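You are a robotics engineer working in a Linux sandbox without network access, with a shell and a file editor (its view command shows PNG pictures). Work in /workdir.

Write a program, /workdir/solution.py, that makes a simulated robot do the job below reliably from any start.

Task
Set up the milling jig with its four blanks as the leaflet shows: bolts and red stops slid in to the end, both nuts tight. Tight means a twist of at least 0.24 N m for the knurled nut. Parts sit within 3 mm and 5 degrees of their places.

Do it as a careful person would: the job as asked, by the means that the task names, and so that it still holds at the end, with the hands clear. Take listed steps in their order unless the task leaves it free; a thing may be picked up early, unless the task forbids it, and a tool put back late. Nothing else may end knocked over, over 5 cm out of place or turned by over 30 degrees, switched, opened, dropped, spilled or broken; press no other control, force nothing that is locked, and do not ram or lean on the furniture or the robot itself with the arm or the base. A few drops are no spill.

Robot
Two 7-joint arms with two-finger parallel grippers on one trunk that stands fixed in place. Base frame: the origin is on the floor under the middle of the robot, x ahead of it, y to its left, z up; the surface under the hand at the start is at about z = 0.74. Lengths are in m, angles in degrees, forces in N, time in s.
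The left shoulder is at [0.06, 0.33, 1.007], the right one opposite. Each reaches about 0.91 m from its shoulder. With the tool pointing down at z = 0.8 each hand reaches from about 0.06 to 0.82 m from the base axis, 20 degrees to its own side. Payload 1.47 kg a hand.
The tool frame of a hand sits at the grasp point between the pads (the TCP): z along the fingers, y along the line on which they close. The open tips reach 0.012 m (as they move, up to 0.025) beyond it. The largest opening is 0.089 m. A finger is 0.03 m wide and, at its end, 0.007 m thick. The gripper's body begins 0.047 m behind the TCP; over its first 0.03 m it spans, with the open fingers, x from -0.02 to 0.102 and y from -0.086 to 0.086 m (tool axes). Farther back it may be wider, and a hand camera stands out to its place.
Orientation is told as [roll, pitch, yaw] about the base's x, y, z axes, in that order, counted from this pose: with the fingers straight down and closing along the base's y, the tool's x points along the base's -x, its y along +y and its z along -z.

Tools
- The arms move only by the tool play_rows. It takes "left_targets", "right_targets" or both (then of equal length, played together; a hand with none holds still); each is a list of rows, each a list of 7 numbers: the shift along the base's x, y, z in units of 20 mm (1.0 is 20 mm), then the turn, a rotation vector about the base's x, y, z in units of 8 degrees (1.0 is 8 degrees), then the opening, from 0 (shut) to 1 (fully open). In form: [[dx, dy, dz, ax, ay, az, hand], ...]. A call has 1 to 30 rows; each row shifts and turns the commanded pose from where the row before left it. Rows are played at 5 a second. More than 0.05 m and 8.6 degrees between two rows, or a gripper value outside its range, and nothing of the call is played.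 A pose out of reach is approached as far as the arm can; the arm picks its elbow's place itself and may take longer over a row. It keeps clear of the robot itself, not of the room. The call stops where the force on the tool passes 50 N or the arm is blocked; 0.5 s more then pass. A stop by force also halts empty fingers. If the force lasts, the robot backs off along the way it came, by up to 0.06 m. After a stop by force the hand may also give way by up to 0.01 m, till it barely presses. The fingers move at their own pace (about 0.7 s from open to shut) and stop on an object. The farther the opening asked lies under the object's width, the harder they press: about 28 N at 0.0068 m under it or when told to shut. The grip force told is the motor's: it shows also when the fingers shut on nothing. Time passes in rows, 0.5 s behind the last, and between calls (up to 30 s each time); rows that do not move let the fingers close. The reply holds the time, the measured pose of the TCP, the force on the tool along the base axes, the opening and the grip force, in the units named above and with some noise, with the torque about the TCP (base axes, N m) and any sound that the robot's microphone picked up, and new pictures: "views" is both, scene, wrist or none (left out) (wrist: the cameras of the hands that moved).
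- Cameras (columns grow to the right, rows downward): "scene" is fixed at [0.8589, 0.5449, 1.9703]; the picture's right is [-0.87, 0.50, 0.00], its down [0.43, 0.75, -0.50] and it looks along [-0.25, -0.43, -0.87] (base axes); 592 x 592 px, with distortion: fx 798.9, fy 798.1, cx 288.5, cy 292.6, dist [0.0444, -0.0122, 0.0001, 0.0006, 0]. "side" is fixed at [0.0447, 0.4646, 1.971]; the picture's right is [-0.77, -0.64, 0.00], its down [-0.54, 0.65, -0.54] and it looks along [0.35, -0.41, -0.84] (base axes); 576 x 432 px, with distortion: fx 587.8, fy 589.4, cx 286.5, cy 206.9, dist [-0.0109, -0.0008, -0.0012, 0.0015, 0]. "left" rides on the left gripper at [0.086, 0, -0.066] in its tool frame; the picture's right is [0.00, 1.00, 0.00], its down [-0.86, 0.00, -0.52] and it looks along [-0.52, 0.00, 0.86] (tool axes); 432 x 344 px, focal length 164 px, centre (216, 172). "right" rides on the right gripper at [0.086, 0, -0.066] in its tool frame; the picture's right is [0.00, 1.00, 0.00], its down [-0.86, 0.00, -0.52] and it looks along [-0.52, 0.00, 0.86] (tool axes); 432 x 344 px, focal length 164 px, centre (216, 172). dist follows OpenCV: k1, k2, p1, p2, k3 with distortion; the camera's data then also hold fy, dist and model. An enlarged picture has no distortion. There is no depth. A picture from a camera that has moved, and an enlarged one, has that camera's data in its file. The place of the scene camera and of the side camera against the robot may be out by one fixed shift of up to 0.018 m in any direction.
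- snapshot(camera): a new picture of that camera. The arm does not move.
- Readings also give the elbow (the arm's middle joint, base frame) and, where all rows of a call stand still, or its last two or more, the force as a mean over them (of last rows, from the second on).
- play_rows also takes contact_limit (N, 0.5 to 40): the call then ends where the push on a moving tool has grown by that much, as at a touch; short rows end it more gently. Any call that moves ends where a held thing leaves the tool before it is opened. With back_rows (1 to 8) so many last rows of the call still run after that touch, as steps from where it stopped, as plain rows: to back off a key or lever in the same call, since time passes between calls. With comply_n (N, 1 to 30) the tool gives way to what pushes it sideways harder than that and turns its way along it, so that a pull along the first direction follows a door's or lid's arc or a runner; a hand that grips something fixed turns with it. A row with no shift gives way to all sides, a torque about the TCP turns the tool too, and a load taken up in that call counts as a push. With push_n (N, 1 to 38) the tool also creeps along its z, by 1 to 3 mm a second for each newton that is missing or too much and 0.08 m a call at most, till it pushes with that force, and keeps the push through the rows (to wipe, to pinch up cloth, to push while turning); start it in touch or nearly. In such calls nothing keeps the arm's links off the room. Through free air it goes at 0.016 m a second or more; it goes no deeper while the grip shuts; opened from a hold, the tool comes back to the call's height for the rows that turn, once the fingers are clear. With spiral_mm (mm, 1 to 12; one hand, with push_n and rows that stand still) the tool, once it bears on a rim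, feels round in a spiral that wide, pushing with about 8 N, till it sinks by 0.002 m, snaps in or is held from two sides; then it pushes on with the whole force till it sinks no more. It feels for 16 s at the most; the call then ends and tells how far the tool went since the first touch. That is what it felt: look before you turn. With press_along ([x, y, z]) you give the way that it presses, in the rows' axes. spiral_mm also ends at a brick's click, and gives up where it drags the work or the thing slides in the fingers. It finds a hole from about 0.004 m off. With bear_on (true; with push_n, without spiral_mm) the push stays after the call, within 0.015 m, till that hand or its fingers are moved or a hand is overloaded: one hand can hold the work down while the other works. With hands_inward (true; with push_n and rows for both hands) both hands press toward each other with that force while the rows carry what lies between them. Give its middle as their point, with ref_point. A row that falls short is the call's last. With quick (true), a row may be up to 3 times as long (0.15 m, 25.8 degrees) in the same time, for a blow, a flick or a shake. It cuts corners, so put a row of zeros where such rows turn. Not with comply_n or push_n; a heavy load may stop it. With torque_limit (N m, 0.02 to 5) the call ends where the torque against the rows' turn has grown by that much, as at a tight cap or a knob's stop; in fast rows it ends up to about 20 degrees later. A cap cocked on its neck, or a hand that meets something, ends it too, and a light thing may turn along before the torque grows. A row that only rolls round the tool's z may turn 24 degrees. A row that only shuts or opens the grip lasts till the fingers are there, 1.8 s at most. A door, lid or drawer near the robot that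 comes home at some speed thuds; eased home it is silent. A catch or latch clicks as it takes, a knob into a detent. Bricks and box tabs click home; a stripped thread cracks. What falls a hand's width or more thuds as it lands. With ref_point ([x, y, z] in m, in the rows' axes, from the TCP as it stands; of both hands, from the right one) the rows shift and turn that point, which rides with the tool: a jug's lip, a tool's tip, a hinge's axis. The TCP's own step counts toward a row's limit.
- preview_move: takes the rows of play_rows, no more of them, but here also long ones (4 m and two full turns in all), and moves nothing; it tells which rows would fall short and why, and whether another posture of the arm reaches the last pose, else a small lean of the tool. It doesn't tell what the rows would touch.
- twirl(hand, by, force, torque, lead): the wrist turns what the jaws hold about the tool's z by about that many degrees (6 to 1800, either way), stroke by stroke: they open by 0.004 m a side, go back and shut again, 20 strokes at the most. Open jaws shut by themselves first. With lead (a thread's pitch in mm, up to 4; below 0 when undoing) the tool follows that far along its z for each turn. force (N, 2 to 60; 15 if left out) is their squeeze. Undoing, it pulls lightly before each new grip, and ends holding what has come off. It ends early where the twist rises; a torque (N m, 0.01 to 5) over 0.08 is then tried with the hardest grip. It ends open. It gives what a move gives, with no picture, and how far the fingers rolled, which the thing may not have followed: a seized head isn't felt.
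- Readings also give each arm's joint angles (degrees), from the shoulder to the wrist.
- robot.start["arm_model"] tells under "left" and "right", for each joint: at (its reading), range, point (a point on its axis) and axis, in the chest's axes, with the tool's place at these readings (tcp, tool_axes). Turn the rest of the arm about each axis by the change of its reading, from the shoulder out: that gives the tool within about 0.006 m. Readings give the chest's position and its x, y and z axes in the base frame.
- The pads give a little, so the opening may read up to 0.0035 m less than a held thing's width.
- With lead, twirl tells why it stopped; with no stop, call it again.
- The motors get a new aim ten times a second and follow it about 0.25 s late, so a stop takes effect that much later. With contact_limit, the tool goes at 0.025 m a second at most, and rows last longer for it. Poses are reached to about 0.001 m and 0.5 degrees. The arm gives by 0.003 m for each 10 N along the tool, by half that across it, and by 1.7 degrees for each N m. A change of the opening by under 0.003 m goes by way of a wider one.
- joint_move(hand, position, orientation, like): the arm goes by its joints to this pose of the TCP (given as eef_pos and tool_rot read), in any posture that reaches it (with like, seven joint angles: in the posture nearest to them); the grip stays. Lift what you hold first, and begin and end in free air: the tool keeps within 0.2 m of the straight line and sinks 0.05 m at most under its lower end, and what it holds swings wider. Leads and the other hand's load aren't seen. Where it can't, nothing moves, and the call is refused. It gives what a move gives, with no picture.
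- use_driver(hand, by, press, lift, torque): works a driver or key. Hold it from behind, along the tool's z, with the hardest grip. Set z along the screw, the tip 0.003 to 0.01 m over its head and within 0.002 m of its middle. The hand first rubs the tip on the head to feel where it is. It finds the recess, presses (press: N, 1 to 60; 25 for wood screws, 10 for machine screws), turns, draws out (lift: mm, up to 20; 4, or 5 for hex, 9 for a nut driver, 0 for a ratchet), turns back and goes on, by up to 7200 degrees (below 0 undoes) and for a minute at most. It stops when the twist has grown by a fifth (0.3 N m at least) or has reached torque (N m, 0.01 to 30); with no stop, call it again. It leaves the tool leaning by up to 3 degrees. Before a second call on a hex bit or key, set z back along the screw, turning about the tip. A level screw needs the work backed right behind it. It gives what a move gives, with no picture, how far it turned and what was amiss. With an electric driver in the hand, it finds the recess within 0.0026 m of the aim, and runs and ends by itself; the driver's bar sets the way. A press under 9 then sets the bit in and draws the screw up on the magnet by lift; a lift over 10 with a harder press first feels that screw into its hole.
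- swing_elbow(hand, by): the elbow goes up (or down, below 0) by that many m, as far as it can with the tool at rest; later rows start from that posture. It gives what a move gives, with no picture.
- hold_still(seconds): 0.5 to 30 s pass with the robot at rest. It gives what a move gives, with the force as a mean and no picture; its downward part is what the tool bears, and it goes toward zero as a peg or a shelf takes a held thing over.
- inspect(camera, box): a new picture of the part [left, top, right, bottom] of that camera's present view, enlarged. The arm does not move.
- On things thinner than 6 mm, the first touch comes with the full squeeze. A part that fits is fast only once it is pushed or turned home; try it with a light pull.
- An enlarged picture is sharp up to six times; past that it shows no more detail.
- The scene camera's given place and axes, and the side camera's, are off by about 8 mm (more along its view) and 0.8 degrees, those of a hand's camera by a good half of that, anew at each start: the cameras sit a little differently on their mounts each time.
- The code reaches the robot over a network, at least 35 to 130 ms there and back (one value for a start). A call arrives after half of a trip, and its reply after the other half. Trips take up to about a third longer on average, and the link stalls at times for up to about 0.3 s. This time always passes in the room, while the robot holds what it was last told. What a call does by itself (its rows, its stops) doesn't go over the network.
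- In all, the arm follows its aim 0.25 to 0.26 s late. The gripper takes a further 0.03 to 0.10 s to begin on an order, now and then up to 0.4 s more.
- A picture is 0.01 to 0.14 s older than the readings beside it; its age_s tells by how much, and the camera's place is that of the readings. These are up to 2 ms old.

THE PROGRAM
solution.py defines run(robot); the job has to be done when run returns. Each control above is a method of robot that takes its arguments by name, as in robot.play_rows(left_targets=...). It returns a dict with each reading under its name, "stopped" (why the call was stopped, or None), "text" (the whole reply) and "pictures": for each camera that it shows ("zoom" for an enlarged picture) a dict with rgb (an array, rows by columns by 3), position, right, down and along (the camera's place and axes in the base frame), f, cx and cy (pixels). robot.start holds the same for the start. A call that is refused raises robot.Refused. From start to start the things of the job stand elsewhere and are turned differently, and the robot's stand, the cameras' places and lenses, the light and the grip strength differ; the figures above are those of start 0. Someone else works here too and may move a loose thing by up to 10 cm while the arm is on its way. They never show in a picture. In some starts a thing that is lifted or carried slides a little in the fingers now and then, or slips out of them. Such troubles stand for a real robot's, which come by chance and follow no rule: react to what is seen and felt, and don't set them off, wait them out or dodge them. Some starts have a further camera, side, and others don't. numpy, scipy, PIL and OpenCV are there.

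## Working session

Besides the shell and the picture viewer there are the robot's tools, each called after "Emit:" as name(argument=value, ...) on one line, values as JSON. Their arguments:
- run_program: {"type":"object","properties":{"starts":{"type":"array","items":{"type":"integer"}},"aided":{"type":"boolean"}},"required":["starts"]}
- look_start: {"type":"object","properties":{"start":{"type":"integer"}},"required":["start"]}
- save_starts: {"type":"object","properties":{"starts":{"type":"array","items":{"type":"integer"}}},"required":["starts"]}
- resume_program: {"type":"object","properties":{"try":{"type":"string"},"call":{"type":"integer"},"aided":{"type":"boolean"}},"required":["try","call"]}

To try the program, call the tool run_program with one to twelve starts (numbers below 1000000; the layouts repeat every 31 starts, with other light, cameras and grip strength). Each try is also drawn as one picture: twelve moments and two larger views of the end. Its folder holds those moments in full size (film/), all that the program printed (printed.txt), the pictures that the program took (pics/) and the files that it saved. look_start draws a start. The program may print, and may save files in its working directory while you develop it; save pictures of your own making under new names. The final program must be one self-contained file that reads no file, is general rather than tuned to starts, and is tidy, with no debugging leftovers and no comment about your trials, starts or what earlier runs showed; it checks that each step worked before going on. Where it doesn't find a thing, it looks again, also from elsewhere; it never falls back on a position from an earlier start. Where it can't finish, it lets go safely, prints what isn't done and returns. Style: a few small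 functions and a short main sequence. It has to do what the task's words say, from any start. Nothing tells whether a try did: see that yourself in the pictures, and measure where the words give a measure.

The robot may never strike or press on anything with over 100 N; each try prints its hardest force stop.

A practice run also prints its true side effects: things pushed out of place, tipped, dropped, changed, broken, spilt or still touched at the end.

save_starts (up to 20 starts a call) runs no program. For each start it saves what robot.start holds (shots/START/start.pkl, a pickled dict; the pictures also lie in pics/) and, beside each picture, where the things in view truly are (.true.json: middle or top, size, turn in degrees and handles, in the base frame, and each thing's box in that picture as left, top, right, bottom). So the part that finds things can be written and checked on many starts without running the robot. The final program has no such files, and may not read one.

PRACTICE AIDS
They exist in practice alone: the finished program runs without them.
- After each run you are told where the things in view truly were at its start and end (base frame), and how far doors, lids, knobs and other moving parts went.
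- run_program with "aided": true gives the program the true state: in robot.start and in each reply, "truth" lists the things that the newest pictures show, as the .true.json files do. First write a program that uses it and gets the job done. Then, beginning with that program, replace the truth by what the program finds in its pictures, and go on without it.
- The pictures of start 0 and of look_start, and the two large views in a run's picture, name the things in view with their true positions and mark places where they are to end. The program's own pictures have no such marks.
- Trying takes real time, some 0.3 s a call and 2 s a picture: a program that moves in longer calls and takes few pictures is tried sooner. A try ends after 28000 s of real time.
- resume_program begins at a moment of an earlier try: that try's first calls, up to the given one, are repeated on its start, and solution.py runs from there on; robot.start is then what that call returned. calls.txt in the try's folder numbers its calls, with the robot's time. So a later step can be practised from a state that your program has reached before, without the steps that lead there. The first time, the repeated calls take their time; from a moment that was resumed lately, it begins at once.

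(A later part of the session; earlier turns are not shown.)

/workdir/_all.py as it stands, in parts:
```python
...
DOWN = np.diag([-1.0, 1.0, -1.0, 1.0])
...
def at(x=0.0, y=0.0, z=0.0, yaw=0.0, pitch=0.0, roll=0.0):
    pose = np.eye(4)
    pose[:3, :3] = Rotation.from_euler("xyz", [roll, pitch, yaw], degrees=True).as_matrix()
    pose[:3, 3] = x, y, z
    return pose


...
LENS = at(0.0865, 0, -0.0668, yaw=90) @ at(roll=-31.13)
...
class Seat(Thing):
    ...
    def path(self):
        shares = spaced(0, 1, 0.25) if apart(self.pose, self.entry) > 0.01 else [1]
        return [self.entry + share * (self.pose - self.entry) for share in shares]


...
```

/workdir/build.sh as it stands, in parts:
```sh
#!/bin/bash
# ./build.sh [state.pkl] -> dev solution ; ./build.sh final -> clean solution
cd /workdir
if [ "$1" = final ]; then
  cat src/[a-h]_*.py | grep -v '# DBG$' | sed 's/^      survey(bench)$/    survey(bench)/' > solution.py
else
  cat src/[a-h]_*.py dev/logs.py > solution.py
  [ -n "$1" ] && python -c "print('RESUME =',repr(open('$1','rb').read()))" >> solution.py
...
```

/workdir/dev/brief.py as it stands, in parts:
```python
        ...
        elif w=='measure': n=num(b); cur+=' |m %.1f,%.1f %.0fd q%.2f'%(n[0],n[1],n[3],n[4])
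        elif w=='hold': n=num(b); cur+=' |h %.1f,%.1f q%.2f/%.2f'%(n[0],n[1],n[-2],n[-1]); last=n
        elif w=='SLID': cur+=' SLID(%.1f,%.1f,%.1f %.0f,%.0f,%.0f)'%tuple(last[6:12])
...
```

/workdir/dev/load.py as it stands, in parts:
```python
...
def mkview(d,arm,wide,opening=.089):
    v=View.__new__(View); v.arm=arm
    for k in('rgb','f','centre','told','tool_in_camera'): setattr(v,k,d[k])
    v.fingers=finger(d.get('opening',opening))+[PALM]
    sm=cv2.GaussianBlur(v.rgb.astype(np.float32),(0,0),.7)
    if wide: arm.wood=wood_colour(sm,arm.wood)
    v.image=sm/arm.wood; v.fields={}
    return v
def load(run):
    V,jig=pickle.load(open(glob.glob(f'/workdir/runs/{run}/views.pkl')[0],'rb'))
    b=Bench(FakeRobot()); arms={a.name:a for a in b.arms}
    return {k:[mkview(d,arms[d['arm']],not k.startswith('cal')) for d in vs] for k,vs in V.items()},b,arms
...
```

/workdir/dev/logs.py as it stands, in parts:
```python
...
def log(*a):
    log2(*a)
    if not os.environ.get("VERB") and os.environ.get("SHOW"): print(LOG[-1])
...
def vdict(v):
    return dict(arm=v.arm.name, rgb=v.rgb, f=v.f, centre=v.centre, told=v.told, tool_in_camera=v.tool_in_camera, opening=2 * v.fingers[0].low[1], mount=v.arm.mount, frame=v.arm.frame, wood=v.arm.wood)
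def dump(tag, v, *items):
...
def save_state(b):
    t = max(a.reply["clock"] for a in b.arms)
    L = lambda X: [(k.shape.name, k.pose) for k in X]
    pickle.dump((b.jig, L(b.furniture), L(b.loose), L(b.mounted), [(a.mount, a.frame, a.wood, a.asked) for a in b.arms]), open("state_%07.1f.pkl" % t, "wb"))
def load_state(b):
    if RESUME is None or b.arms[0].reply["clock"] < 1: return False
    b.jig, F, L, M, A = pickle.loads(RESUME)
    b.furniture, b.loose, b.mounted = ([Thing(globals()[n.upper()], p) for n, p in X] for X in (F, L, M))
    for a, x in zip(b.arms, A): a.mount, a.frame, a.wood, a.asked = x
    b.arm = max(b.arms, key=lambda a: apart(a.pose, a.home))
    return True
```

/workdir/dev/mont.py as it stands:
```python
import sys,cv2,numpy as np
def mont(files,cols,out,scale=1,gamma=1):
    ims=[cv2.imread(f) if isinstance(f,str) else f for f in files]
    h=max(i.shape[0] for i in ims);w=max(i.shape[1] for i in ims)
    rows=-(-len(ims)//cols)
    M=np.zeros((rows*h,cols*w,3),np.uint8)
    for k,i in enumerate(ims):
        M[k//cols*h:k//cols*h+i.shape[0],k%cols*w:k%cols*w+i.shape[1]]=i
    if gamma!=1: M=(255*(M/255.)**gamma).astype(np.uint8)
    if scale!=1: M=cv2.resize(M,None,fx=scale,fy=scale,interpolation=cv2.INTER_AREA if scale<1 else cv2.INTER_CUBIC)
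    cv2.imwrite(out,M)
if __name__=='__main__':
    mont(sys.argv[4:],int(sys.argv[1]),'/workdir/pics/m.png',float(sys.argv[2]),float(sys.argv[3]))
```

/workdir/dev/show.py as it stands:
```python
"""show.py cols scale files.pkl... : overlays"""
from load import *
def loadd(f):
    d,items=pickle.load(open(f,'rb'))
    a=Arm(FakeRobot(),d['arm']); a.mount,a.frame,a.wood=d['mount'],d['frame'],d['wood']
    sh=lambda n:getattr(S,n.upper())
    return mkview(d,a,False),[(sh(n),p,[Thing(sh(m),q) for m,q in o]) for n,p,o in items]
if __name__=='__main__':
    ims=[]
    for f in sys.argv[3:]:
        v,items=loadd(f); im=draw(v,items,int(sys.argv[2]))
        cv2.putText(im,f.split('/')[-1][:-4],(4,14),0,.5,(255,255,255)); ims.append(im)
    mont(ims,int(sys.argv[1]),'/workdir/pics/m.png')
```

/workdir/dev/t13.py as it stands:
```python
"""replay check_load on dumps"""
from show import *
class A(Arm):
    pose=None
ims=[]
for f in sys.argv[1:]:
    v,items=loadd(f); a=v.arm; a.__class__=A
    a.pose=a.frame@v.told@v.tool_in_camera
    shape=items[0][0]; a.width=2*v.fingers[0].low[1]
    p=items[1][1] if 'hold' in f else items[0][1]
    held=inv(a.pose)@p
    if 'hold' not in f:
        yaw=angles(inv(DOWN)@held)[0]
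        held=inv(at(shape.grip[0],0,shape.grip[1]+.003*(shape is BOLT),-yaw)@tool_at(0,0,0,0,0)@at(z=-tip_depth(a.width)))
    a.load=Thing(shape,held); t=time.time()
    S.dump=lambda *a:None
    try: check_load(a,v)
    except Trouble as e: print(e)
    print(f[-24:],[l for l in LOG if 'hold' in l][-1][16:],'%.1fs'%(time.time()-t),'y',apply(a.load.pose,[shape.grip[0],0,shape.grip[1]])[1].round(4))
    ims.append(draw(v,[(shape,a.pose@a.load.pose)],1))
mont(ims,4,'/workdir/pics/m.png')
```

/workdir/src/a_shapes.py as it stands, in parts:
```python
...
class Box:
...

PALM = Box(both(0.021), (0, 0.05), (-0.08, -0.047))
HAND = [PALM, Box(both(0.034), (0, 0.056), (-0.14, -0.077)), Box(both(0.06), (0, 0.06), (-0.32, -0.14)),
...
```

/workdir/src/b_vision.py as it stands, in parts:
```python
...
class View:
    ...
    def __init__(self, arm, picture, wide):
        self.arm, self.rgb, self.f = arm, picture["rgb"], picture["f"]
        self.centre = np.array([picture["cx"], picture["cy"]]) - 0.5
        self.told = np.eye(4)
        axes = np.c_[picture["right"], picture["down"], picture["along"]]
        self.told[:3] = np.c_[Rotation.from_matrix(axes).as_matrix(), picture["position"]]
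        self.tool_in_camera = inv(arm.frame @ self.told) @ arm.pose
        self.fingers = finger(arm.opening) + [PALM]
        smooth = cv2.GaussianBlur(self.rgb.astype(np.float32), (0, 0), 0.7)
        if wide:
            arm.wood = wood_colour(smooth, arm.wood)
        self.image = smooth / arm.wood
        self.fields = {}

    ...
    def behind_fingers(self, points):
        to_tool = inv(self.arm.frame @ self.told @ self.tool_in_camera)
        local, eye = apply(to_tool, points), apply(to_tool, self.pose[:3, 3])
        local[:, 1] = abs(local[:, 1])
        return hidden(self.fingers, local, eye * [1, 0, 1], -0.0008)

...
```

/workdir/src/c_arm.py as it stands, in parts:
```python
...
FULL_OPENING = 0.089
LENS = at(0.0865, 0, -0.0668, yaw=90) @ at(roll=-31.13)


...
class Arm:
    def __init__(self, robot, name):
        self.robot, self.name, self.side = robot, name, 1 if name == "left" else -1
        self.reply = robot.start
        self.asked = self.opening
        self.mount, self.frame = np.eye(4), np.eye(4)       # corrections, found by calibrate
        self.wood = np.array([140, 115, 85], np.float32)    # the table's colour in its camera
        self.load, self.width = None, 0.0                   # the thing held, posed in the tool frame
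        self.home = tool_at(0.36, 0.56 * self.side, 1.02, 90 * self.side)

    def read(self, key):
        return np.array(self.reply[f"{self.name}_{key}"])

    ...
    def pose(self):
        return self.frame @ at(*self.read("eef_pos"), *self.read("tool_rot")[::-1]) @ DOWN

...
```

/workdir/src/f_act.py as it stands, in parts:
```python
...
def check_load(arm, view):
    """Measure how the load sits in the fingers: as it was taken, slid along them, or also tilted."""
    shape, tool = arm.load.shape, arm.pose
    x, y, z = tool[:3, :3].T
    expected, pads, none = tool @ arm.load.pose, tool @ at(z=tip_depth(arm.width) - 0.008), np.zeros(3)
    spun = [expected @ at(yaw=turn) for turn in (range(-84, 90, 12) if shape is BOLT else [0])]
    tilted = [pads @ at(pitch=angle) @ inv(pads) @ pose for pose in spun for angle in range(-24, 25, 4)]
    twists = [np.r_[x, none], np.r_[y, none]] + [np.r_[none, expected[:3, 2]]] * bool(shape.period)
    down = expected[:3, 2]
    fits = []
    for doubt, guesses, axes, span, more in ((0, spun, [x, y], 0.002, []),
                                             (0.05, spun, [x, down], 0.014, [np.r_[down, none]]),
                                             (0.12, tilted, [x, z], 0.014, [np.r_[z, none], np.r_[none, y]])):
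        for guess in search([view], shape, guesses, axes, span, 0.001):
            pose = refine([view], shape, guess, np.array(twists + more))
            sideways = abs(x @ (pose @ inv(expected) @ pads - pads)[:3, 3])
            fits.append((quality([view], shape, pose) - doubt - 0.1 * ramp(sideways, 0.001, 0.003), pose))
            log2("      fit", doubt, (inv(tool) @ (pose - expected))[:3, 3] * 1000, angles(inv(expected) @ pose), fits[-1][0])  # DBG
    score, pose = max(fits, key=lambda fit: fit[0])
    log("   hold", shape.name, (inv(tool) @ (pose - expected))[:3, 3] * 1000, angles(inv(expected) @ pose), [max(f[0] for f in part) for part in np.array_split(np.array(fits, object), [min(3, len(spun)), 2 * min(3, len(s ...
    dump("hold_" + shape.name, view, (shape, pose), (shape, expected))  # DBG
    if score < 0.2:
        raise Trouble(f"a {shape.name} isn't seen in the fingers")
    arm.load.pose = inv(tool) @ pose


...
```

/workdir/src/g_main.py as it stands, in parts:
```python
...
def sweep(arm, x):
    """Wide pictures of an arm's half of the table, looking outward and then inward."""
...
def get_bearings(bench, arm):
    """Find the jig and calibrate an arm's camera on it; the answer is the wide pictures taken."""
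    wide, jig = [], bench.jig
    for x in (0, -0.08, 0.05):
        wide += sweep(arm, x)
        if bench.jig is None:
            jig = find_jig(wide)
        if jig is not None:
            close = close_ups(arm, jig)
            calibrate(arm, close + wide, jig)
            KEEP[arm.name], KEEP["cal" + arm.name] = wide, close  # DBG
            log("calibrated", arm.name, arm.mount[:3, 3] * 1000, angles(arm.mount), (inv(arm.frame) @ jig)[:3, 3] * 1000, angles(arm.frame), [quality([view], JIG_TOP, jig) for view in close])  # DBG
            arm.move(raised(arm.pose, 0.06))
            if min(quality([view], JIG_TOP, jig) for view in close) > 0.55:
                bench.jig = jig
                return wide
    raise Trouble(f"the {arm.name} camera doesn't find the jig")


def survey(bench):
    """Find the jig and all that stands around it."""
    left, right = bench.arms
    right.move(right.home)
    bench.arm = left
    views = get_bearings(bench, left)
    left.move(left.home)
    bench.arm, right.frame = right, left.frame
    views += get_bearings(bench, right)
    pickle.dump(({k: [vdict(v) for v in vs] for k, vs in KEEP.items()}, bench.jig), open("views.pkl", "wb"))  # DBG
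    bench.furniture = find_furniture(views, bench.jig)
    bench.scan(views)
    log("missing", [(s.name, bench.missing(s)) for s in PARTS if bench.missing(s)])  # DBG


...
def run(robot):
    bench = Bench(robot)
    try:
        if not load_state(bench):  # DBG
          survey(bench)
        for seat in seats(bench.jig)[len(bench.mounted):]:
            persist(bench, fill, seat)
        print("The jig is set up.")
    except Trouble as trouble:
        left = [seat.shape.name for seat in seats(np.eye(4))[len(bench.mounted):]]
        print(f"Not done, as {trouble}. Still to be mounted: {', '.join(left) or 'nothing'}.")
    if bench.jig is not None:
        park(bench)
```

```bash
cd /workdir/dev && cat > t14.py <<'EOF'
from show import *
for run in ('010_start0','012_start1','011_start1','009_start0'):
  for arm in('left','right'):
    rows=[]
    for f in sorted(glob.glob(f'/workdir/runs/{run}/d*.pkl')):
        d,_=pickle.load(open(f,'rb'))
        if d['arm']!=arm: continue
        T=d['told']@d['tool_in_camera']
        rows.append((T,d['told']))
    for V in glob.glob(f'/workdir/runs/{run}/views.pkl'):
        for k,vs in pickle.load(open(V,'rb'))[0].items():
            for d in vs:
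                if d['arm']==arm and 'tool_in_camera' in d: rows.append((d['told']@d['tool_in_camera'],d['told']))
    if len(rows)<5: continue
    # cam = T.R @ lens + T.p + bias
    A=np.vstack([np.c_[T[:3,:3],np.eye(3)] for T,c in rows]); b=np.concatenate([c[:3,3]-T[:3,3] for T,c in rows])
    x=np.linalg.lstsq(A,b,rcond=1e-3)[0]; r=(A@x-b).reshape(-1,3)
    print(run,arm,len(rows),'lens',x[:3]*1000,'bias',x[3:]*1000,'res',r.std(0)*1000)
    # rotation
    rv=np.array([Rotation.from_matrix(c[:3,:3]@inv((T@LENS)[:3,:3])).as_rotvec(degrees=True) for T,c in rows])
    A=np.vstack([np.c_[T[:3,:3],np.eye(3)] for T,c in rows]); x=np.linalg.lstsq(A,rv.ravel(),rcond=1e-3)[0]
    print('   rot tool',x[:3],'base',x[3:],'res',(A@x-rv.ravel()).reshape(-1,3).std(0))
EOF
python t14.py
python - <<'EOF'
import pickle,numpy as np,glob,sys
sys.path.insert(0,'/workdir/dev')
from load import *
for k in range(12):
    s=pickle.load(open(f'/workdir/shots/{k}/start.pkl','rb'))
    for n in('left','right'):
        p=s['pictures'][n]; T=at(*s[n+'_eef_pos'],*s[n+'_tool_rot'][::-1])@DOWN
        c=np.eye(4); c[:3]=np.c_[p['right'],p['down'],p['along'],p['position']]
        print(k,n,((c@inv(LENS))[:3,3]-T[:3,3])*1000, s[n+'_tool_rot'])
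EOF
```

```text
010_start0 left 15 lens [ 86.4077   0.0902 -56.7505] bias [-1.1494  0.3296 10.0944] res [0.1265 0.1673 0.1536]
   rot tool [-0.0029  0.0254  3.5916] base [0.0299 0.0323 3.5777] res [0.0242 0.026  0.0312]
010_start0 right 28 lens [ 86.4472   0.0169 -64.2843] bias [ 0.8339 -0.6586  2.615 ] res [0.176  0.1471 0.1252]
   rot tool [-0.0089  0.0049  0.7763] base [-0.0041  0.0298  0.7639] res [0.033  0.0311 0.0323]
012_start1 left 12 lens [ 87.1763  -0.103  -64.5983] bias [-1.4147  0.507   1.9075] res [0.204  0.161  0.2507]
   rot tool [-0.0135 -0.0317  0.2751] base [-0.0371 -0.021   0.3335] res [0.0283 0.0324 0.0352]
012_start1 right 24 lens [ 86.4296  -0.0108 -65.8183] bias [ 1.0352 -0.944   1.2308] res [0.1345 0.1262 0.1448]
   rot tool [-0.0053 -0.0125  0.0992] base [-0.0061 -0.0101  0.1329] res [0.0337 0.0326 0.0288]
011_start1 left 29 lens [ 87.11     0.0035 -64.9511] bias [-1.444   0.5079  1.6232] res [0.1341 0.1578 0.1713]
   rot tool [-0.0039 -0.015   0.0388] base [-0.0151 -0.0323  0.07  ] res [0.0348 0.0316 0.0291]
011_start1 right 13 lens [ 86.4683   0.0403 -66.3801] bias [ 0.9163 -0.8892  0.6887] res [0.1864 0.1956 0.1053]
   rot tool [-0.0081 -0.0127  0.0353] base [ 0.0032 -0.0341  0.0564] res [0.0364 0.026  0.0191]
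009_start0 right 10 lens [ 86.5384  -0.0395 -48.3259] bias [ 0.9186 -0.5635 18.6151] res [0.1279 0.1426 0.2043]
   rot tool [-0.0156 -0.0018 -2.2779] base [ 0.0059  0.0073 -2.3079] res [0.0207 0.0271 0.0283]
0 left [-1.4082  0.1707  0.1964] [0.0, 0.0, 0.0]
0 right [ 0.602  -0.7723  0.1004] [0.0, 0.0, 0.0]
1 left [-2.0816  0.578  -0.2815] [0.0, 0.0, 0.0]
1 right [ 1.2864 -1.0463  0.0152] [0.0, 0.0, 0.0]
2 left [ 1.5301 -1.073   0.1139] [0.0, 0.0, 0.1]
2 right [-0.4598  0.7559 -0.2822] [0.0, 0.0, 0.0]
3 left [ 1.2247 -0.9804  0.3326] [0.0, 0.0, 0.0]
3 right [-0.3855  1.4028  0.3287] [0.0, 0.0, 0.0]
4 left [ 0.8972  1.3786 -0.2223] [0.0, 0.0, 0.0]
4 right [-1.9762 -0.8197 -0.4003] [0.0, 0.0, 0.1]
5 left [ 1.3638 -0.4546  0.1829] [0.0, 0.0, 0.0]
5 right [-0.3362  1.1006  0.1829] [0.0, 0.0, 0.0]
6 left [-0.8136  1.916   0.3152] [0.0, 0.0, 0.0]
6 right [ 0.7709 -1.1632  0.53  ] [0.0, -0.1, 0.0]
7 left [-1.2598  0.3355  0.3178] [0.0, 0.0, 0.0]
7 right [ 0.9301 -1.1378  0.2139] [0.0, 0.0, 0.0]
8 left [1.3522 0.326  0.1875] [0.0, 0.0, 0.0]
8 right [-0.7354 -0.0023  0.3158] [0.0, 0.0, 0.0]
9 left [-1.4589  0.0036  0.2507] [0.0, 0.0, 0.0]
9 right [1.4927 0.1917 0.2293] [0.0, -0.1, 0.0]
10 left [ 0.902  -0.5998  0.0004] [0.0, 0.0, 0.0]
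10 right [-0.2269  1.2025 -0.046 ] [0.0, 0.0, 0.0]
11 left [-1.9362 -1.1058 -1.3171] [0.0, 0.0, 0.0]
11 right [0.4029 0.9123 0.2333] [0.0, 0.0, 0.1]
```

```bash
cd /workdir && grep -h "calibrated" runs/*/log.txt runs/*/printed.txt | cut -c1-250; cat dev/t12.py; ls runs/*/views.pkl
```

```text
  34.9 calibrated left [-4.3345  2.4357 -0.8553] [0.0874 0.1804 0.0795] [ 3.1863  0.7354 -2.0649] [-0.0511 -0.0618  0.0014]
  67.8 calibrated right [1.5114 1.9376 3.2038] [ 0.1335  0.0724 -0.2236] [ 1.0709  1.9533 -0.9315] [ 0.0416 -0.0109  0.0071]
   37   53   11 calibrated left [-0.8101 -4.1005  2.3627] [ 0.1349  0.4204 -0.3011] [-3.8334  3.2753  8.6945] [-0.0498  0.0454  0.0734]
   70   94   13 calibrated right [ -3.5251   2.6395 -12.0612] [-0.216   0.0202 -0.5824] [ -6.4124   7.7135 -12.0523] [-0.0086  0.003   0.2839]
   34   45    8 calibrated left [-1.2359  6.4614 -2.8272] [ 0.2028  0.501  -0.3001] [588.5704  50.5579 741.3716] [-0.1262 -0.0093  0.0696] [0.9192 0.9141 0.906]
   68   88   12 calibrated right [-3.3016  1.3401 -0.8398] [-0.1463 -0.0153 -0.2652] [590.8307  49.2314 741.8116] [-0.0785 -0.1149 -0.0224] [0.9321 0.9088 0.9034]
from load import *
rng=np.random.default_rng(int(sys.argv[1]))
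for run in sys.argv[2:]:
  for k in range(4):
    V,b,arms=load(run); t=time.time()
    E={}
    for n in arms:
        e=twisted(np.eye(4),np.r_[rng.normal(size=3)*[.004,.004,.006],rng.normal(size=3)*.008]*(k>0)); E[n]=e
        for v in V[n]+V['cal'+n]: v.told=v.told@e
    b.jig=find_jig(V['left'])
    if b.jig is None: print('no jig'); continue
    for n in arms:
        a=arms[n]; a.frame=arms['left'].frame
        calibrate(a,V['cal'+n][:3]+V[n],b.jig); m=E[n]@a.mount
        print(run,n,(E[n][:3,3]*1000).round(0),'mount',(m[:3,3]*1000).round(1),angles(m).round(2),'jig',((inv(a.frame)@b.jig)[:3,3]*1000).round(1),angles(inv(a.frame)@b.jig).round(2),np.array([quality([v],JIG_TOP,b.jig) for v in V['cal'+n][:3]]).round(2),'%.1fs'%(time.time()-t))
runs/007_start0/views.pkl
runs/007_start3/views.pkl
runs/008_start0/views.pkl
runs/011_start1/views.pkl
runs/012_start1/views.pkl
```

```bash
cd /workdir && python - <<'EOF'
import re
def sub(f,a,b,n=1):
    s=open(f).read(); assert s.count(a)>=1,(f,a); open(f,'w').write(s.replace(a,b) if n==0 else s.replace(a,b,n))
sub('src/b_vision.py',"        self.tool_in_camera = inv(arm.frame @ self.told) @ arm.pose\n","        self.bias = (self.told @ inv(LENS))[:3, 3] - arm.read(\"eef_pos\")\n")
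sub('src/b_vision.py',"to_tool = inv(self.arm.frame @ self.told @ self.tool_in_camera)","to_tool = LENS @ inv(self.arm.frame @ self.told)")
sub('src/c_arm.py','''LENS = at(0.0865, 0, -0.0668, yaw=90) @ at(roll=-31.13)
''','')
sub('src/a_shapes.py','''PALM = Box(''','''LENS = at(0.0865, 0, -0.0668, yaw=90) @ at(roll=-31.13)     # a hand's camera in its tool frame
PALM = Box(''')
sub('src/c_arm.py','''        self.wood = np''','''        self.bias = np.zeros(3)                             # of the camera's readings against the tool's
        self.wood = np''')
sub('src/c_arm.py','at(*self.read("eef_pos"), *self','at(*self.read("eef_pos") + self.bias, *self')
sub('src/g_main.py','''        wide += sweep(arm, x)
''','''        wide += sweep(arm, x)
        arm.bias = np.mean([view.bias for view in wide], axis=0)
''')
sub('src/g_main.py','''        if not load_state(bench):  # DBG
          survey(bench)
        for seat in seats(bench.jig)[len(bench.mounted):]:''','''        survey(bench)
        for seat in seats(bench.jig):''')
sub('src/g_main.py','log("calibrated", arm.name, ','log("calibrated", arm.name, arm.bias * 1000, ')
sub('src/f_act.py','range(-84, 90, 12)','range(-24, 25, 12)')
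sub('dev/logs.py',"tool_in_camera=v.tool_in_camera, ","")
sub('dev/logs.py',"[(a.mount, a.frame, a.wood, a.asked) for a in b.arms]","[(a.mount, a.frame, a.wood, a.asked, a.bias) for a in b.arms]")
sub('dev/logs.py',"a.mount, a.frame, a.wood, a.asked = x","a.mount, a.frame, a.wood, a.asked, a.bias = x")
open('dev/logs.py','a').write('''_survey, _seats, SKIP = survey, seats, [0]
def survey(bench):
    if load_state(bench): SKIP[0] = len(bench.mounted)
    else: _survey(bench)
def seats(jig):
    return _seats(jig)[SKIP[0]:]
''')
sub('dev/load.py',"'centre','told','tool_in_camera'","'centre','told'")
sub('build.sh',""" | sed 's/^      survey(bench)$/    survey(bench)/'""","")
sub('dev/brief.py',"""elif w=='hold': n=num(b); cur+=' |h %.1f,%.1f q%.2f/%.2f'%(n[0],n[1],n[-2],n[-1]); last=n""","""elif w=='hold': n=num(b); cur+=' |h %.1f,%.1f,%.1f %.0f,%.0f,%.0f q%.2f/%.2f/%.2f'%tuple(n[:9])""")
EOF
grep -n tool_in_camera -r src dev/show.py dev/t13.py; ./build.sh
```

```text
dev/t13.py:8:    a.pose=a.frame@v.told@v.tool_in_camera
 1471  8475 67688 solution.py
```

Emit:
run_program(starts=[1])

```text
start 1: the program ran to its end; ended at 989 s after 446 calls; force stops 0; side effects: none; picture: runs/013_start1/film.png
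truly, at the start (base frame, m): bronze liner middle [0.293, 0.4, 0.757], turned 17.0 degrees; flanged blank middle [0.662, 0.146, 0.771], turned -23.0 degrees; bronze liner middle [0.432, 0.446, 0.757], turned -71.0 degrees; flanged blank middle [0.72, 0.577, 0.771], turned 94.0 degrees; bronze liner middle [0.412, 0.091, 0.757], turned 123.0 degrees; flanged blank middle [0.765, 0.481, 0.771], turned -164.0 degrees; bronze liner middle [0.463, 0.337, 0.757], turned 46.0 degrees; flanged blank middle [0.675, 0.292, 0.771], turned -59.0 degrees; slot bolt middle [0.685, -0.188, 0.79], turned -66.0 degrees; slot stop middle [0.663, -0.034, 0.76], turned 164.0 degrees; bridge clamp middle [0.421, -0.099, 0.747], turned -180.0 degrees; thick washer middle [0.654, -0.279, 0.744], turned -142.0 degrees; slot bolt middle [0.621, -0.182, 0.79], turned -99.0 degrees; slot stop middle [0.788, -0.228, 0.76], turned 63.0 degrees; bridge clamp middle [0.6, -0.257, 0.747], turned 85.0 degrees; thick washer middle [0.545, -0.306, 0.744], turned 159.0 degrees
truly, at the end (base frame, m): bronze liner middle [0.59, 0.185, 0.777], turned -33.0 degrees; flanged blank middle [0.591, -0.084, 0.791], turned -43.0 degrees; bronze liner middle [0.59, 0.005, 0.777], turned -127.0 degrees; flanged blank middle [0.589, 0.186, 0.791], turned 55.0 degrees; bronze liner middle [0.59, -0.084, 0.777], turned 113.0 degrees; flanged blank middle [0.59, 0.097, 0.791], turned -144.0 degrees; bronze liner middle [0.59, 0.096, 0.777], turned 16.0 degrees; flanged blank middle [0.59, 0.005, 0.791], turned -89.0 degrees; slot bolt middle [0.59, -0.04, 0.811], turned -94.0 degrees; slot stop middle [0.552, 0.14, 0.78], turned -90.0 degrees; bridge clamp middle [0.59, 0.14, 0.829], turned -90.0 degrees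; thick washer middle [0.589, -0.04, 0.84], turned -128.0 degrees; slot bolt middle [0.59, 0.14, 0.811], turned -94.0 degrees; slot stop middle [0.552, -0.04, 0.78], turned -91.0 degrees; bridge clamp middle [0.59, -0.039, 0.829], turned 90.0 degrees; thick washer middle [0.59, 0.14, 0.84], turned -162.0 degrees
Trouble: a liner is no longer where it was
The jig is set up.
```

View /workdir/runs/013_start1/film.png

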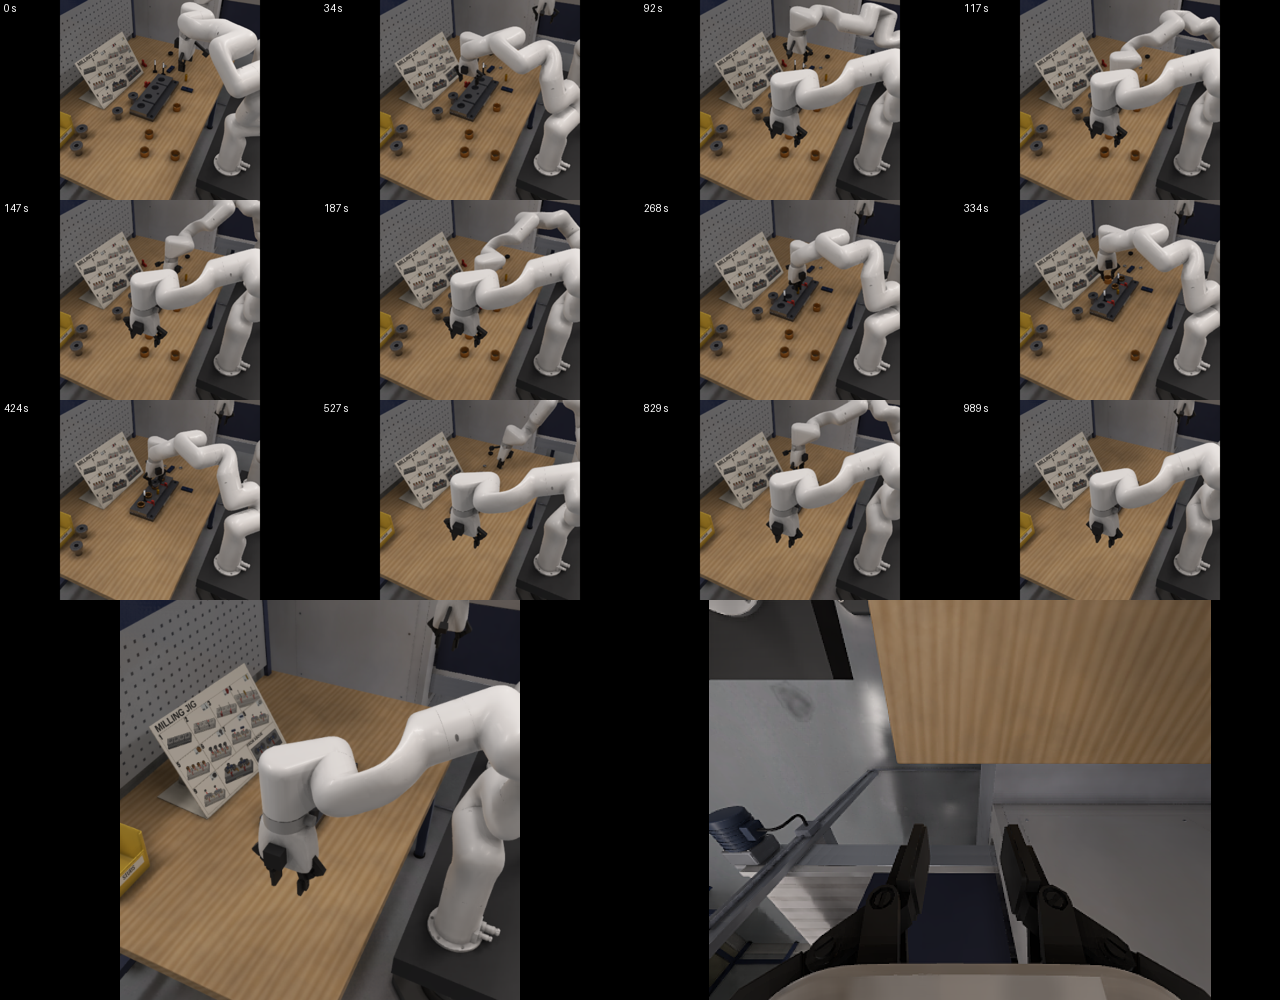

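```bash
cd /workdir && python dev/brief.py 013; cp solution.py dev/good_013.py
```

```text
== 013_start1
  34    !! calibrated left [-1.4269  0.5259 -0.3412] [-0.8238  6.1778 -1.9865] [ 0.0823  0.4254 -0.2528] [588.5356  50.5665 739.9573] [-0.1963 -0.1759  0.0988] [0.9185 0.9065 0.9059]
  69    !! calibrated right [ 1.0724 -0.8918  0.3246] [-3.2904  1.1351  0.0045] [-0.1495 -0.0076 -0.2383] [591.042   49.2713 740.8952] [-0.1163  0.0346  0.006 ] [0.9331 0.9093 0.9027]
  73    !! leaflet [0.7719 0.0506] [-3.2037 30.     -0.    ] 0.6215
  73    !! missing []
  73 bolt   r r7.0 L0 w10 s0 |m -0.1,-0.2 1d q0.76 |h -0.6,0.1,-0.0 -0,0,0 q0.65/0.61/0.50 j0.2 q0.82 apr 0.2,-0.6,-0.0 sli 0.3,-0.9,0.1 |m 0.2,-0.7 6d q0.65
 127 bolt   r r7.0 L0 w10 s0 |m -0.1,0.1 0d q0.75 |h -0.1,0.2,0.0 -0,0,0 q0.67/0.63/0.55 j0.5 q0.79 apr 0.6,0.6,-0.3 sli -72.1,0.9,1.1 |h -5.4,0.2,0.0 2,6,1 q0.35/0.42/0.52 j0.6 q0.81 apr -0.4,-0.4,-0.9 sli -0.2,-0.3,-1.0 |m -0.1,-0.4 -0d q0.66
 169 stop   r r6.3 L0 w11 s0 |m -0.2,0.0 -0d q0.72 |h 0.5,-0.2,-0.0 -0,0,0 q0.50/0.50/0.42 j0.3 q0.82 apr -0.1,0.5,0.1 sli 1.0,-0.4,-0.0 |m 0.6,-0.1 1d q0.67
 196 stop   r r7.0 L36 w16 s5 ASIDE |m 0.3,-0.5 1d q0.63 |h 0.6,0.7,1.4 -0,0,-0 q0.57/0.61/0.53 set 0.2,-0.2,-0.6
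 220 stop   l r7.0 L0 w11 s0 |m 0.3,-0.9 -0d q0.68 |h -1.3,-0.1,0.0 1,0,0 q0.49/0.42/0.37 j0.5 q0.87 apr -0.2,0.5,0.3 sli -0.2,-0.0,0.4 |m 0.1,-0.7 -4d q0.67
 250 pin    l r7.0 L0 w16 s0 |m -0.4,-0.3 0d q0.79 |h 0.3,-0.1,0.0 0,0,0 q0.65/0.59/0.54 j0.4 q0.89 low 1.2,0.1,0.8 |m -0.2,0.1 -0d q0.75
 273 liner  l r7.0 L0 w44 s0 |m 0.2,-0.0 0d q0.82 |h -0.1,-0.4,-0.0 0,0,-0 q0.75/0.71/0.64 j0.7 q0.85 low 0.3,-0.4,-0.4 |m -0.4,-0.5 -0d q0.90
 292 liner  l r7.0 L0 w44 s0 |m -0.0,0.0 0d q0.86 |h 0.7,0.1,0.0 0,0,-0 q0.77/0.72/0.65 j0.5 q0.81 low 0.3,-0.5,0.1 |m 0.2,-0.3 -0d q0.90
 316 liner  l r7.0 L0 w44 s0 |m 6.6,1.1 0d q0.01
 322    !! TROUBLE a liner is no longer where it was
      
 323    !! found liner [0.5302 0.3014]
      
 323 liner  l r7.0 L0 w44 s0 |m 0.0,0.2 0d q0.86 |h -0.3,-0.0,0.0 0,0,-0 q0.76/0.71/0.65 j0.1 q0.80 low 0.5,0.1,-0.1 |m 0.7,-0.6 -0d q0.89
 342 liner  l r7.0 L0 w44 s10 |m 0.2,0.5 0d q0.87 |h -0.1,-0.1,-0.0 0,0,-0 q0.80/0.76/0.69 j0.3 q0.79 low -0.3,0.2,0.2 |m -0.4,0.2 -0d q0.87
 364 blank  l r7.0 L0 w58 s0 |m -0.8,-0.4 0d q0.73 |h -0.2,0.3,-0.0 -0,0,-0 q0.74/0.70/0.61 j0.2 q0.82 low 0.2,0.9,-0.3 |m 0.2,0.6 -0d q0.79
 386 blank  l r7.0 L0 w58 s0 |m -0.9,-0.2 0d q0.77 |h -0.1,0.2,0.0 0,0,0 q0.68/0.66/0.59 j0.3 q0.83 low -0.2,-0.7,30.9
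 424    !! | the left tool went since the first touch: [-0.0008, 0.0006, -0.0005]
       SPIRAL -0.6,-0.1,-0.9 |m -0.7,-0.7 -0d q0.82
 428 blank  l r7.0 L12 w58 s0 |m -1.6,-0.1 0d q0.78 |h 0.7,0.0,-1.1 0,0,0 q0.64/0.72/0.66 j0.3 q0.75 low -0.1,1.4,-0.2 |m 0.2,1.7 -0d q0.79
 452 blank  l r7.0 L12 w58 s0 |m -1.0,-0.6 0d q0.80 |h 0.5,-0.1,-0.9 0,0,0 q0.68/0.70/0.62 j0.5 q0.75 low -0.7,0.6,0.6 |m -0.8,0.4 -0d q0.81
 475 clamp  l r7.0 L0 w72 s0 |m -0.0,-0.0 1d q0.86 |h 0.6,0.5,0.0 -0,0,0 q0.83/0.79/0.73 j0.3 q0.85 b-0.1,-0.7 q0.53 low 2.1,-0.3,1.2 |m 0.7,-0.3 -0d q0.82
 496 clamp  r r7.0 L0 w72 s0 |m -0.4,-0.4 -0d q0.89 |h -0.5,0.3,-0.0 -0,0,0 q0.85/0.80/0.73 j0.1 q0.85 b0.4,-0.5 q0.53 low 0.1,0.6,-0.3 |m 0.8,0.3 0d q0.79
 520 washer r r7.0 L12 w25 s5 |m -0.5,-0.7 0d q0.80 |h -0.3,0.5,-0.0 0,0,-0 q0.65/0.60/0.52 j0.6 q0.81 b0.1,-0.8 q0.47 low -0.8,1.7,-0.7 |m -0.2,-0.3 -0d q0.68
 541 washer r r7.0 L0 w25 s0 |m -0.7,-0.2 0d q0.77 |h -0.3,0.3,0.0 -0,0,0 q0.67/0.62/0.56 j0.4 q0.78 b0.5,-0.4 q0.51 low 0.8,1.8,0.1 |m 0.2,-0.3 -0d q0.66
 558 nut    r r7.0 L0 w36 s0 ASIDE |m -0.8,-0.2 0d q0.72 |h 0.7,0.1,-0.0 -0,0,0 q0.70/0.66/0.58 set 0.6,0.0,0.4
 578 nut    l r7.0 L0 w36 s0 |m 0.8,-0.1 0d q0.69 |h -0.3,0.2,-0.0 0,0,-0 q0.65/0.61/0.57 j0.4 q0.80 b0.1,-0.6 q0.50 low 1.3,-0.1,1.2  tw400  tw1090 T tw723 T tw1 |m -0.6,-0.4 -0d q0.56
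 780 nut    r r7.0 L0 w36 s0 |m -0.6,-0.1 0d q0.71 |h -0.6,0.2,-0.0 -0,0,-0 q0.68/0.64/0.57 j0.6 q0.78 b0.5,-0.1 q0.47 low 0.6,0.4,0.2  tw400  tw1080 T tw724 T tw1 |m -0.6,-0.1 -0d q0.71
end   989 1399   71 
```

```bash
cd /workdir && ls -l --time-style=full-iso runs/007_start0/pics | sed -n '2p;$p'; ls -l --time-style=full-iso runs/007_start3/pics | sed -n '2p;$p'; awk '$1>=127 && $1<=169' runs/013_start1/log.txt | grep -v "fit \|pic d\|gone" | cut -c1-230; awk '$1>=400 && $1<=428' runs/013_start1/log.txt | grep -v "fit \|pic d\|gone" | cut -c1-260
```

```text
-rw-r--r-- 1 agent agent    192 1970-01-01 00:00:00.000000000 +0000 000_left.json
-rw-r--r-- 1 agent agent 162711 1970-01-01 00:00:00.000000000 +0000 062_zoom.png
-rw-r--r-- 1 agent agent    195 1970-01-01 00:00:00.000000000 +0000 000_left.json
-rw-r--r-- 1 agent agent 170763 1970-01-01 00:00:00.000000000 +0000 062_zoom.png
  127  159   33       . play_rows {'right_targets': 5} [590.  134.2 912.9] [-139.6    0.3   -0.1] F [ 0.6 -1.2 -0.6] M [ 0.   -0.02 -0.02] o 0.02 j [42 67  0 21  0 92  1] 
  127  161   34    measure bolt [ 0.1632 -0.695   0.    ] 6 0.6489
  127  161   34 PLAN bolt   right room  7.0 from [ 0.684 -0.194] yaw -167 lean  0 w 10 shift 0 psi 181 -> [ 0.59  -0.045] yaw  170 psi 141 
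  130  164   34       . play_rows {'right_targets': 11} [ 684.2 -193.1  912. ] [-166.7   -0.1    0.3] F [0.1 0.5 0.1] M [-0.03 -0.04  0.  ] o 0.02 j [19 37 -9 74  5 69 -3] 
  132  167   34       . play_rows {'right_targets': 2} [ 684.5 -193.7  884. ] [-166.7   -0.1   -0.2] F [ 0.5 -0.9 -0.1] M [0.   0.   0.02] o 0.02 j [18 38 -8 77  6 65 -4] 
  132  169   35    measure bolt [-0.0926  0.0679  0.    ] 0.4748 0.7549
  133  170   35       . play_rows {'right_targets': 2} [ 685.1 -195.1  868.4] [-166.2    0.2    0.2] F [-0.4 -1.3  0.4] M [-0.01 -0.02 -0.02] o 0.02 j [18 39 -8 79  6 63 -4] 
  136  173   35       . play_rows {'right_targets': 2, 'contact_limit': 4} [ 683.  -193.4  798.9] [-166.2    0.2    0.2] F [-0.1  0.8 -0.3] M [ 0.04 -0.02  0.01] o 0.02 j [18 44 -7 82  6 54 -4] 
  138  174   35       . play_rows {'right_targets': 2} [ 685.5 -194.2  799.5] [-166.2    0.2    0.2] F [-0.2 -0.2  0. ] M [-0.03  0.01 -0.03] o 0.02 j [18 44 -7 82  6 54 -4] 
  138  175   35       . play_rows {'right_targets': 1} [ 684.3 -194.5  799.1] [-166.2    0.2    0.2] F [0.3 0.5 0.2] M [ 0.   -0.04 -0.01] o 0.02 j [18 44 -7 82  6 54 -4] 
  138  175   35    settled [ 0.0355  0.309  -0.0935]
  139  176   35       . play_rows {'right_targets': 1} [ 684.6 -194.8  799.6] [-166.2    0.2   -0.2] F [ 1.4 -0.2  0.8] M [-0.07 -0.05 -0.03] o 0.0099 j [18 44 -7 82  6 54 -5] 
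  142  181   35       . play_rows {'right_targets': 14} [511.9 -46.8 943.8] [170.2  -0.1  -0.2] F [ 0.3 -0.1 -0.7] M [ 0.04 -0.01 -0.01] o 0.0099 j [ 37  14  -5 104   2  63  41] 
  144  184   35       . play_rows {'right_targets': 5} [510.  -45.4 851.3] [169.6   0.4   0. ] F [-0.2  1.2 -1.9] M [-0.01  0.04 -0.01] o 0.0099 j [ 39  20  -7 111   3  49  41] 
  144  186   36    hold bolt [-0.113   0.2316  0.    ] [-0.4181  0.      0.    ] [0.6732 0.6291 0.5532]
  144  186   36    jig [-0.2395 -0.2143  0.3445] 0.01064 0.7946
  147  189   36       . play_rows {'right_targets': 2} [510.4 -45.  825.2] [170.1   0.1  -0.4] F [-0.5  0.3 -1. ] M [ 0.01  0.01 -0.01] o 0.0099 j [ 39  23  -6 112   4  45  40] 
  147  189   36    settled [ 0.406  -0.1328  0.8266]
  148  192   36       . play_rows {'right_targets': 1, 'contact_limit': 2.5} [511.4 -44.5 819.7] [170.1   0.1  -0.4] F [0.5 0.3 0.1] M [-0.01 -0.01 -0.02] o 0.0099 j [ 38  23  -6 112   4  44  40] stopped in row 1 (right hand): TOU
  148  192   36    apron [ 0.5917  0.6313 -0.3272]
  150  194   36       . play_rows {'right_targets': 4} [511.4 -44.6 819.7] [170.1   0.1  -0.4] F [ 0.7 -0.5 -0.4] M [-0.03  0.    0.01] o 0.0099 j [ 39  23  -6 112   4  44  40] 
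  151  196   36       . play_rows {'right_targets': 4, 'contact_limit': 7} [517.7 -44.4 821.1] [170.3   0.2  -0.4] F [ 0.  -0.3  2.4] M [-0.06  0.01 -0.02] o 0.0099 j [ 38  24  -6 111   4  45  39] stopped in row 2 (right hand): TO
  151  196   36    slid to [-72.1071   0.8786   1.069 ]
  152  197   36       . play_rows {'right_targets': 1, 'contact_limit': 20} [511.2 -44.4 820.7] [170.3   0.3  -0.5] F [1.  0.8 2.3] M [-0.04 -0.12 -0.02] o 0.0099 j [ 38  23  -6 112   4  44  40] 
  154  200   36       . play_rows {'right_targets': 7} [508.8 -46.1 943.2] [170.3   0.3  -0. ] F [-0.5 -0.3 -0.8] M [-0.03  0.   -0.01] o 0.0099 j [ 39  13  -6 104   1  62  41] 
  155  202   36       . play_rows {'right_targets': 5} [512.  -43.6 850.5] [170.4  -0.2  -0.2] F [-0.3 -0.2 -1.5] M [-0.01  0.    0.  ] o 0.0099 j [ 38  21  -5 110   3  49  40] 
  155  205   37    hold bolt [-5.3855  0.1563  0.0304] [2.4891 5.89   1.0626] [0.3548 0.4247 0.5163]
  155  205   37    jig [-0.1005 -0.2291  0.5102] 0.04068 0.8069
  157  208   38       . play_rows {'right_targets': 2} [510.8 -46.2 826.5] [167.6   6.2  -0.3] F [ 0.7  0.3 -1.7] M [-0.02 -0.01 -0.04] o 0.0099 j [ 41  20  -8 117  -3  38  48] 
  158  209   38       . play_rows {'right_targets': 1} [509.5 -44.2 825.8] [167.6   6.2  -0.3] F [-0.7  1.4 -1.5] M [ 0.04 -0.01  0.01] o 0.0099 j [ 41  20  -8 117  -3  38  49] 
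  159  210   38       . play_rows {'right_targets': 1} [511.2 -45.  826.9] [167.6   6.2  -0.3] F [ 0.3 -0.1 -0.7] M [-0.02  0.01 -0.01] o 0.0099 j [ 41  20  -8 117  -3  39  48] 
  160  212   38       . play_rows {'right_targets': 1} [510.2 -45.3 826.2] [167.6   6.2  -0.3] F [-1.1 -0.3 -0.5] M [ 0.   -0.01  0.01] o 0.0099 j [ 41  20  -8 117  -3  38  49] 
  160  212   38    settled [-0.1079  0.2776  0.2992]
  161  214   38       . play_rows {'right_targets': 1, 'contact_limit': 2.5} [509.7 -45.4 819.6] [167.6   6.3  -0.4] F [-0.1 -0.6  0.1] M [-0.04 -0.01 -0.02] o 0.0099 j [ 41  21  -7 117  -3  38  49] stopped in row 1 (right hand): 
  161  214   38    apron [-0.3963 -0.3759 -0.8989]
  163  216   38       . play_rows {'right_targets': 4} [509.8 -45.3 819.6] [167.6   6.2  -0.3] F [-0.1 -0.2  0.3] M [-0.02  0.01 -0.02] o 0.0099 j [ 41  21  -7 117  -3  38  49] 
  167  222   38       . play_rows {'right_targets': 4, 'contact_limit': 7} [588.9 -45.4 819.4] [167.6   6.1  -0.3] F [-2.7  0.9  0.8] M [0.07 0.08 0.  ] o 0.0099 j [ 36  32  -7 100   0  44  43] stopped in row 4 (right hand): TOUCH
  167  222   38    slid to [-0.1963 -0.3178 -1.0467]
  168  224   38       . play_rows {'right_targets': 1} [589.1 -46.4 819.6] [167.6   6.1  -0.3] F [ 0.7 -0.3 -0.4] M [ 0.02  0.01 -0.02] o 0.0201 j [ 36  32  -7 100   0  44  42] 
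  169  225   38       . play_rows {'right_targets': 5} [589.  -44.3 912.3] [167.6   6.1  -0.3] F [-0.3 -0.4  0. ] M [ 0.01  0.02 -0.01] o 0.0201 j [36 25 -7 94 -1 56 42] 
  169  227   38    measure bolt [-0.0734 -0.3607  0.    ] -2.644e-08 0.6642
  169  227   38 PLAN stop   right room  6.3 from [ 0.663 -0.039] yaw -106 lean  0 w 11 shift 0 psi 228 -> [0.554 0.135] yaw   -0 psi 316 
  400  559   56       . play_rows {'left_targets': 3} [590.9  -0.2 894.6] [140.2   0.2  -0.1] F [ 0.  -0.3 -4.9] M [0.03 0.01 0.  ] o 0.0577 j [ 41  34 -13  83   8  64 -13] 
  400  561   56    hold blank [-0.0539  0.1998  0.    ] [0. 0. 0.] [0.6803 0.6571 0.5928]
  400  561   56    jig [-0.0838 -0.1496  0.2619] 0.002984 0.835
  402  563   56       . play_rows {'left_targets': 2} [589.1  -1.7 864.1] [140.2   0.3  -0.5] F [-0.4 -0.2 -5.2] M [ 0.   -0.05  0.01] o 0.0577 j [ 43  36 -15  86  10  60 -14] 
  403  564   56       . play_rows {'left_targets': 1} [591.6  -1.3 863.7] [140.2   0.4  -0.5] F [ 0.  -0.2 -6.2] M [ 0.01 -0.01 -0.01] o 0.0577 j [ 43  36 -15  85  10  60 -14] 
  403  565   56       . play_rows {'left_targets': 1} [590.6   0.1 864.4] [140.2   0.4  -0.5] F [ 0.6  1.7 -4.4] M [ 0.01 -0.03  0.01] o 0.0577 j [ 43  36 -15  86  10  60 -14] 
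  404  566   56       . play_rows {'left_targets': 1} [589.8  -2.2 864.4] [140.2   0.4  -0.5] F [ 0.4  0.3 -5.1] M [0.01 0.07 0.01] o 0.0577 j [ 43  36 -15  85  10  60 -14] 
  404  566   56    settled [0.6976 1.4876 0.1219]
  406  568   56       . play_rows {'left_targets': 1, 'contact_limit': 8} [590.3  -1.4 857.4] [140.2   0.4  -0.5] F [ 0.2  0.4 -4.7] M [-0.02 -0.05 -0.01] o 0.0577 j [ 43  36 -15  86  10  59 -14] stopped in row 1 (left hand): TOUCH
  406  568   56    lowered to [-0.1733 -0.6774 30.8811]
  424  599   56       . play_rows {'left_targets': 2, 'push_n': 12, 'spiral_mm': 3, 'press_along': [0, 0, -1]} [589.8  -0.8 825.6] [141.8  -0.2  -0.4] F [1.9 1.1 2.6] M [ 0.11 -0.19 -0.02] o 0.0577 j [ 42  39 -13  87  10  56 -12] 
  424  599   56         | the left tool went since the first touch: [-0.0008, 0.0006, -0.0005]
  425  601   57       . play_rows {'left_targets': 1, 'contact_limit': 8} [589.9  -0.9 825.6] [141.8  -0.2  -0.4] F [-2.   2.6  8.1] M [ 0.19 -0.12  0.05] o 0.0577 j [ 42  39 -13  86  10  56 -12] 
  425  601   57    SPIRAL to [-0.5738 -0.1211 -0.9194]
  427  604   57       . play_rows {'left_targets': 1} [589.3  -0.9 825.7] [141.8  -0.2  -0.4] F [ 0.1 -0.1  0.1] M [ 0.    0.   -0.02] o 0.0681 j [ 42  39 -13  87  10  56 -12] 
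  428  605   57       . play_rows {'left_targets': 5} [587.6  -1.1 905.9] [141.8  -0.2  -0.4] F [-0.2 -0.6  0.5] M [ 0.03 -0.02  0.02] o 0.0681 j [ 42  33 -13  82   8  66 -11] 
  428  606   57    measure blank [-0.6733 -0.6787  0.    ] -1.076e-17 0.8211
  428  607   57 PLAN blank  left  room  7.0 from [0.768 0.475] yaw -160 lean 12 w 58 shift 0 psi 188 -> [0.59 0.09] yaw -140 psi 244 
```

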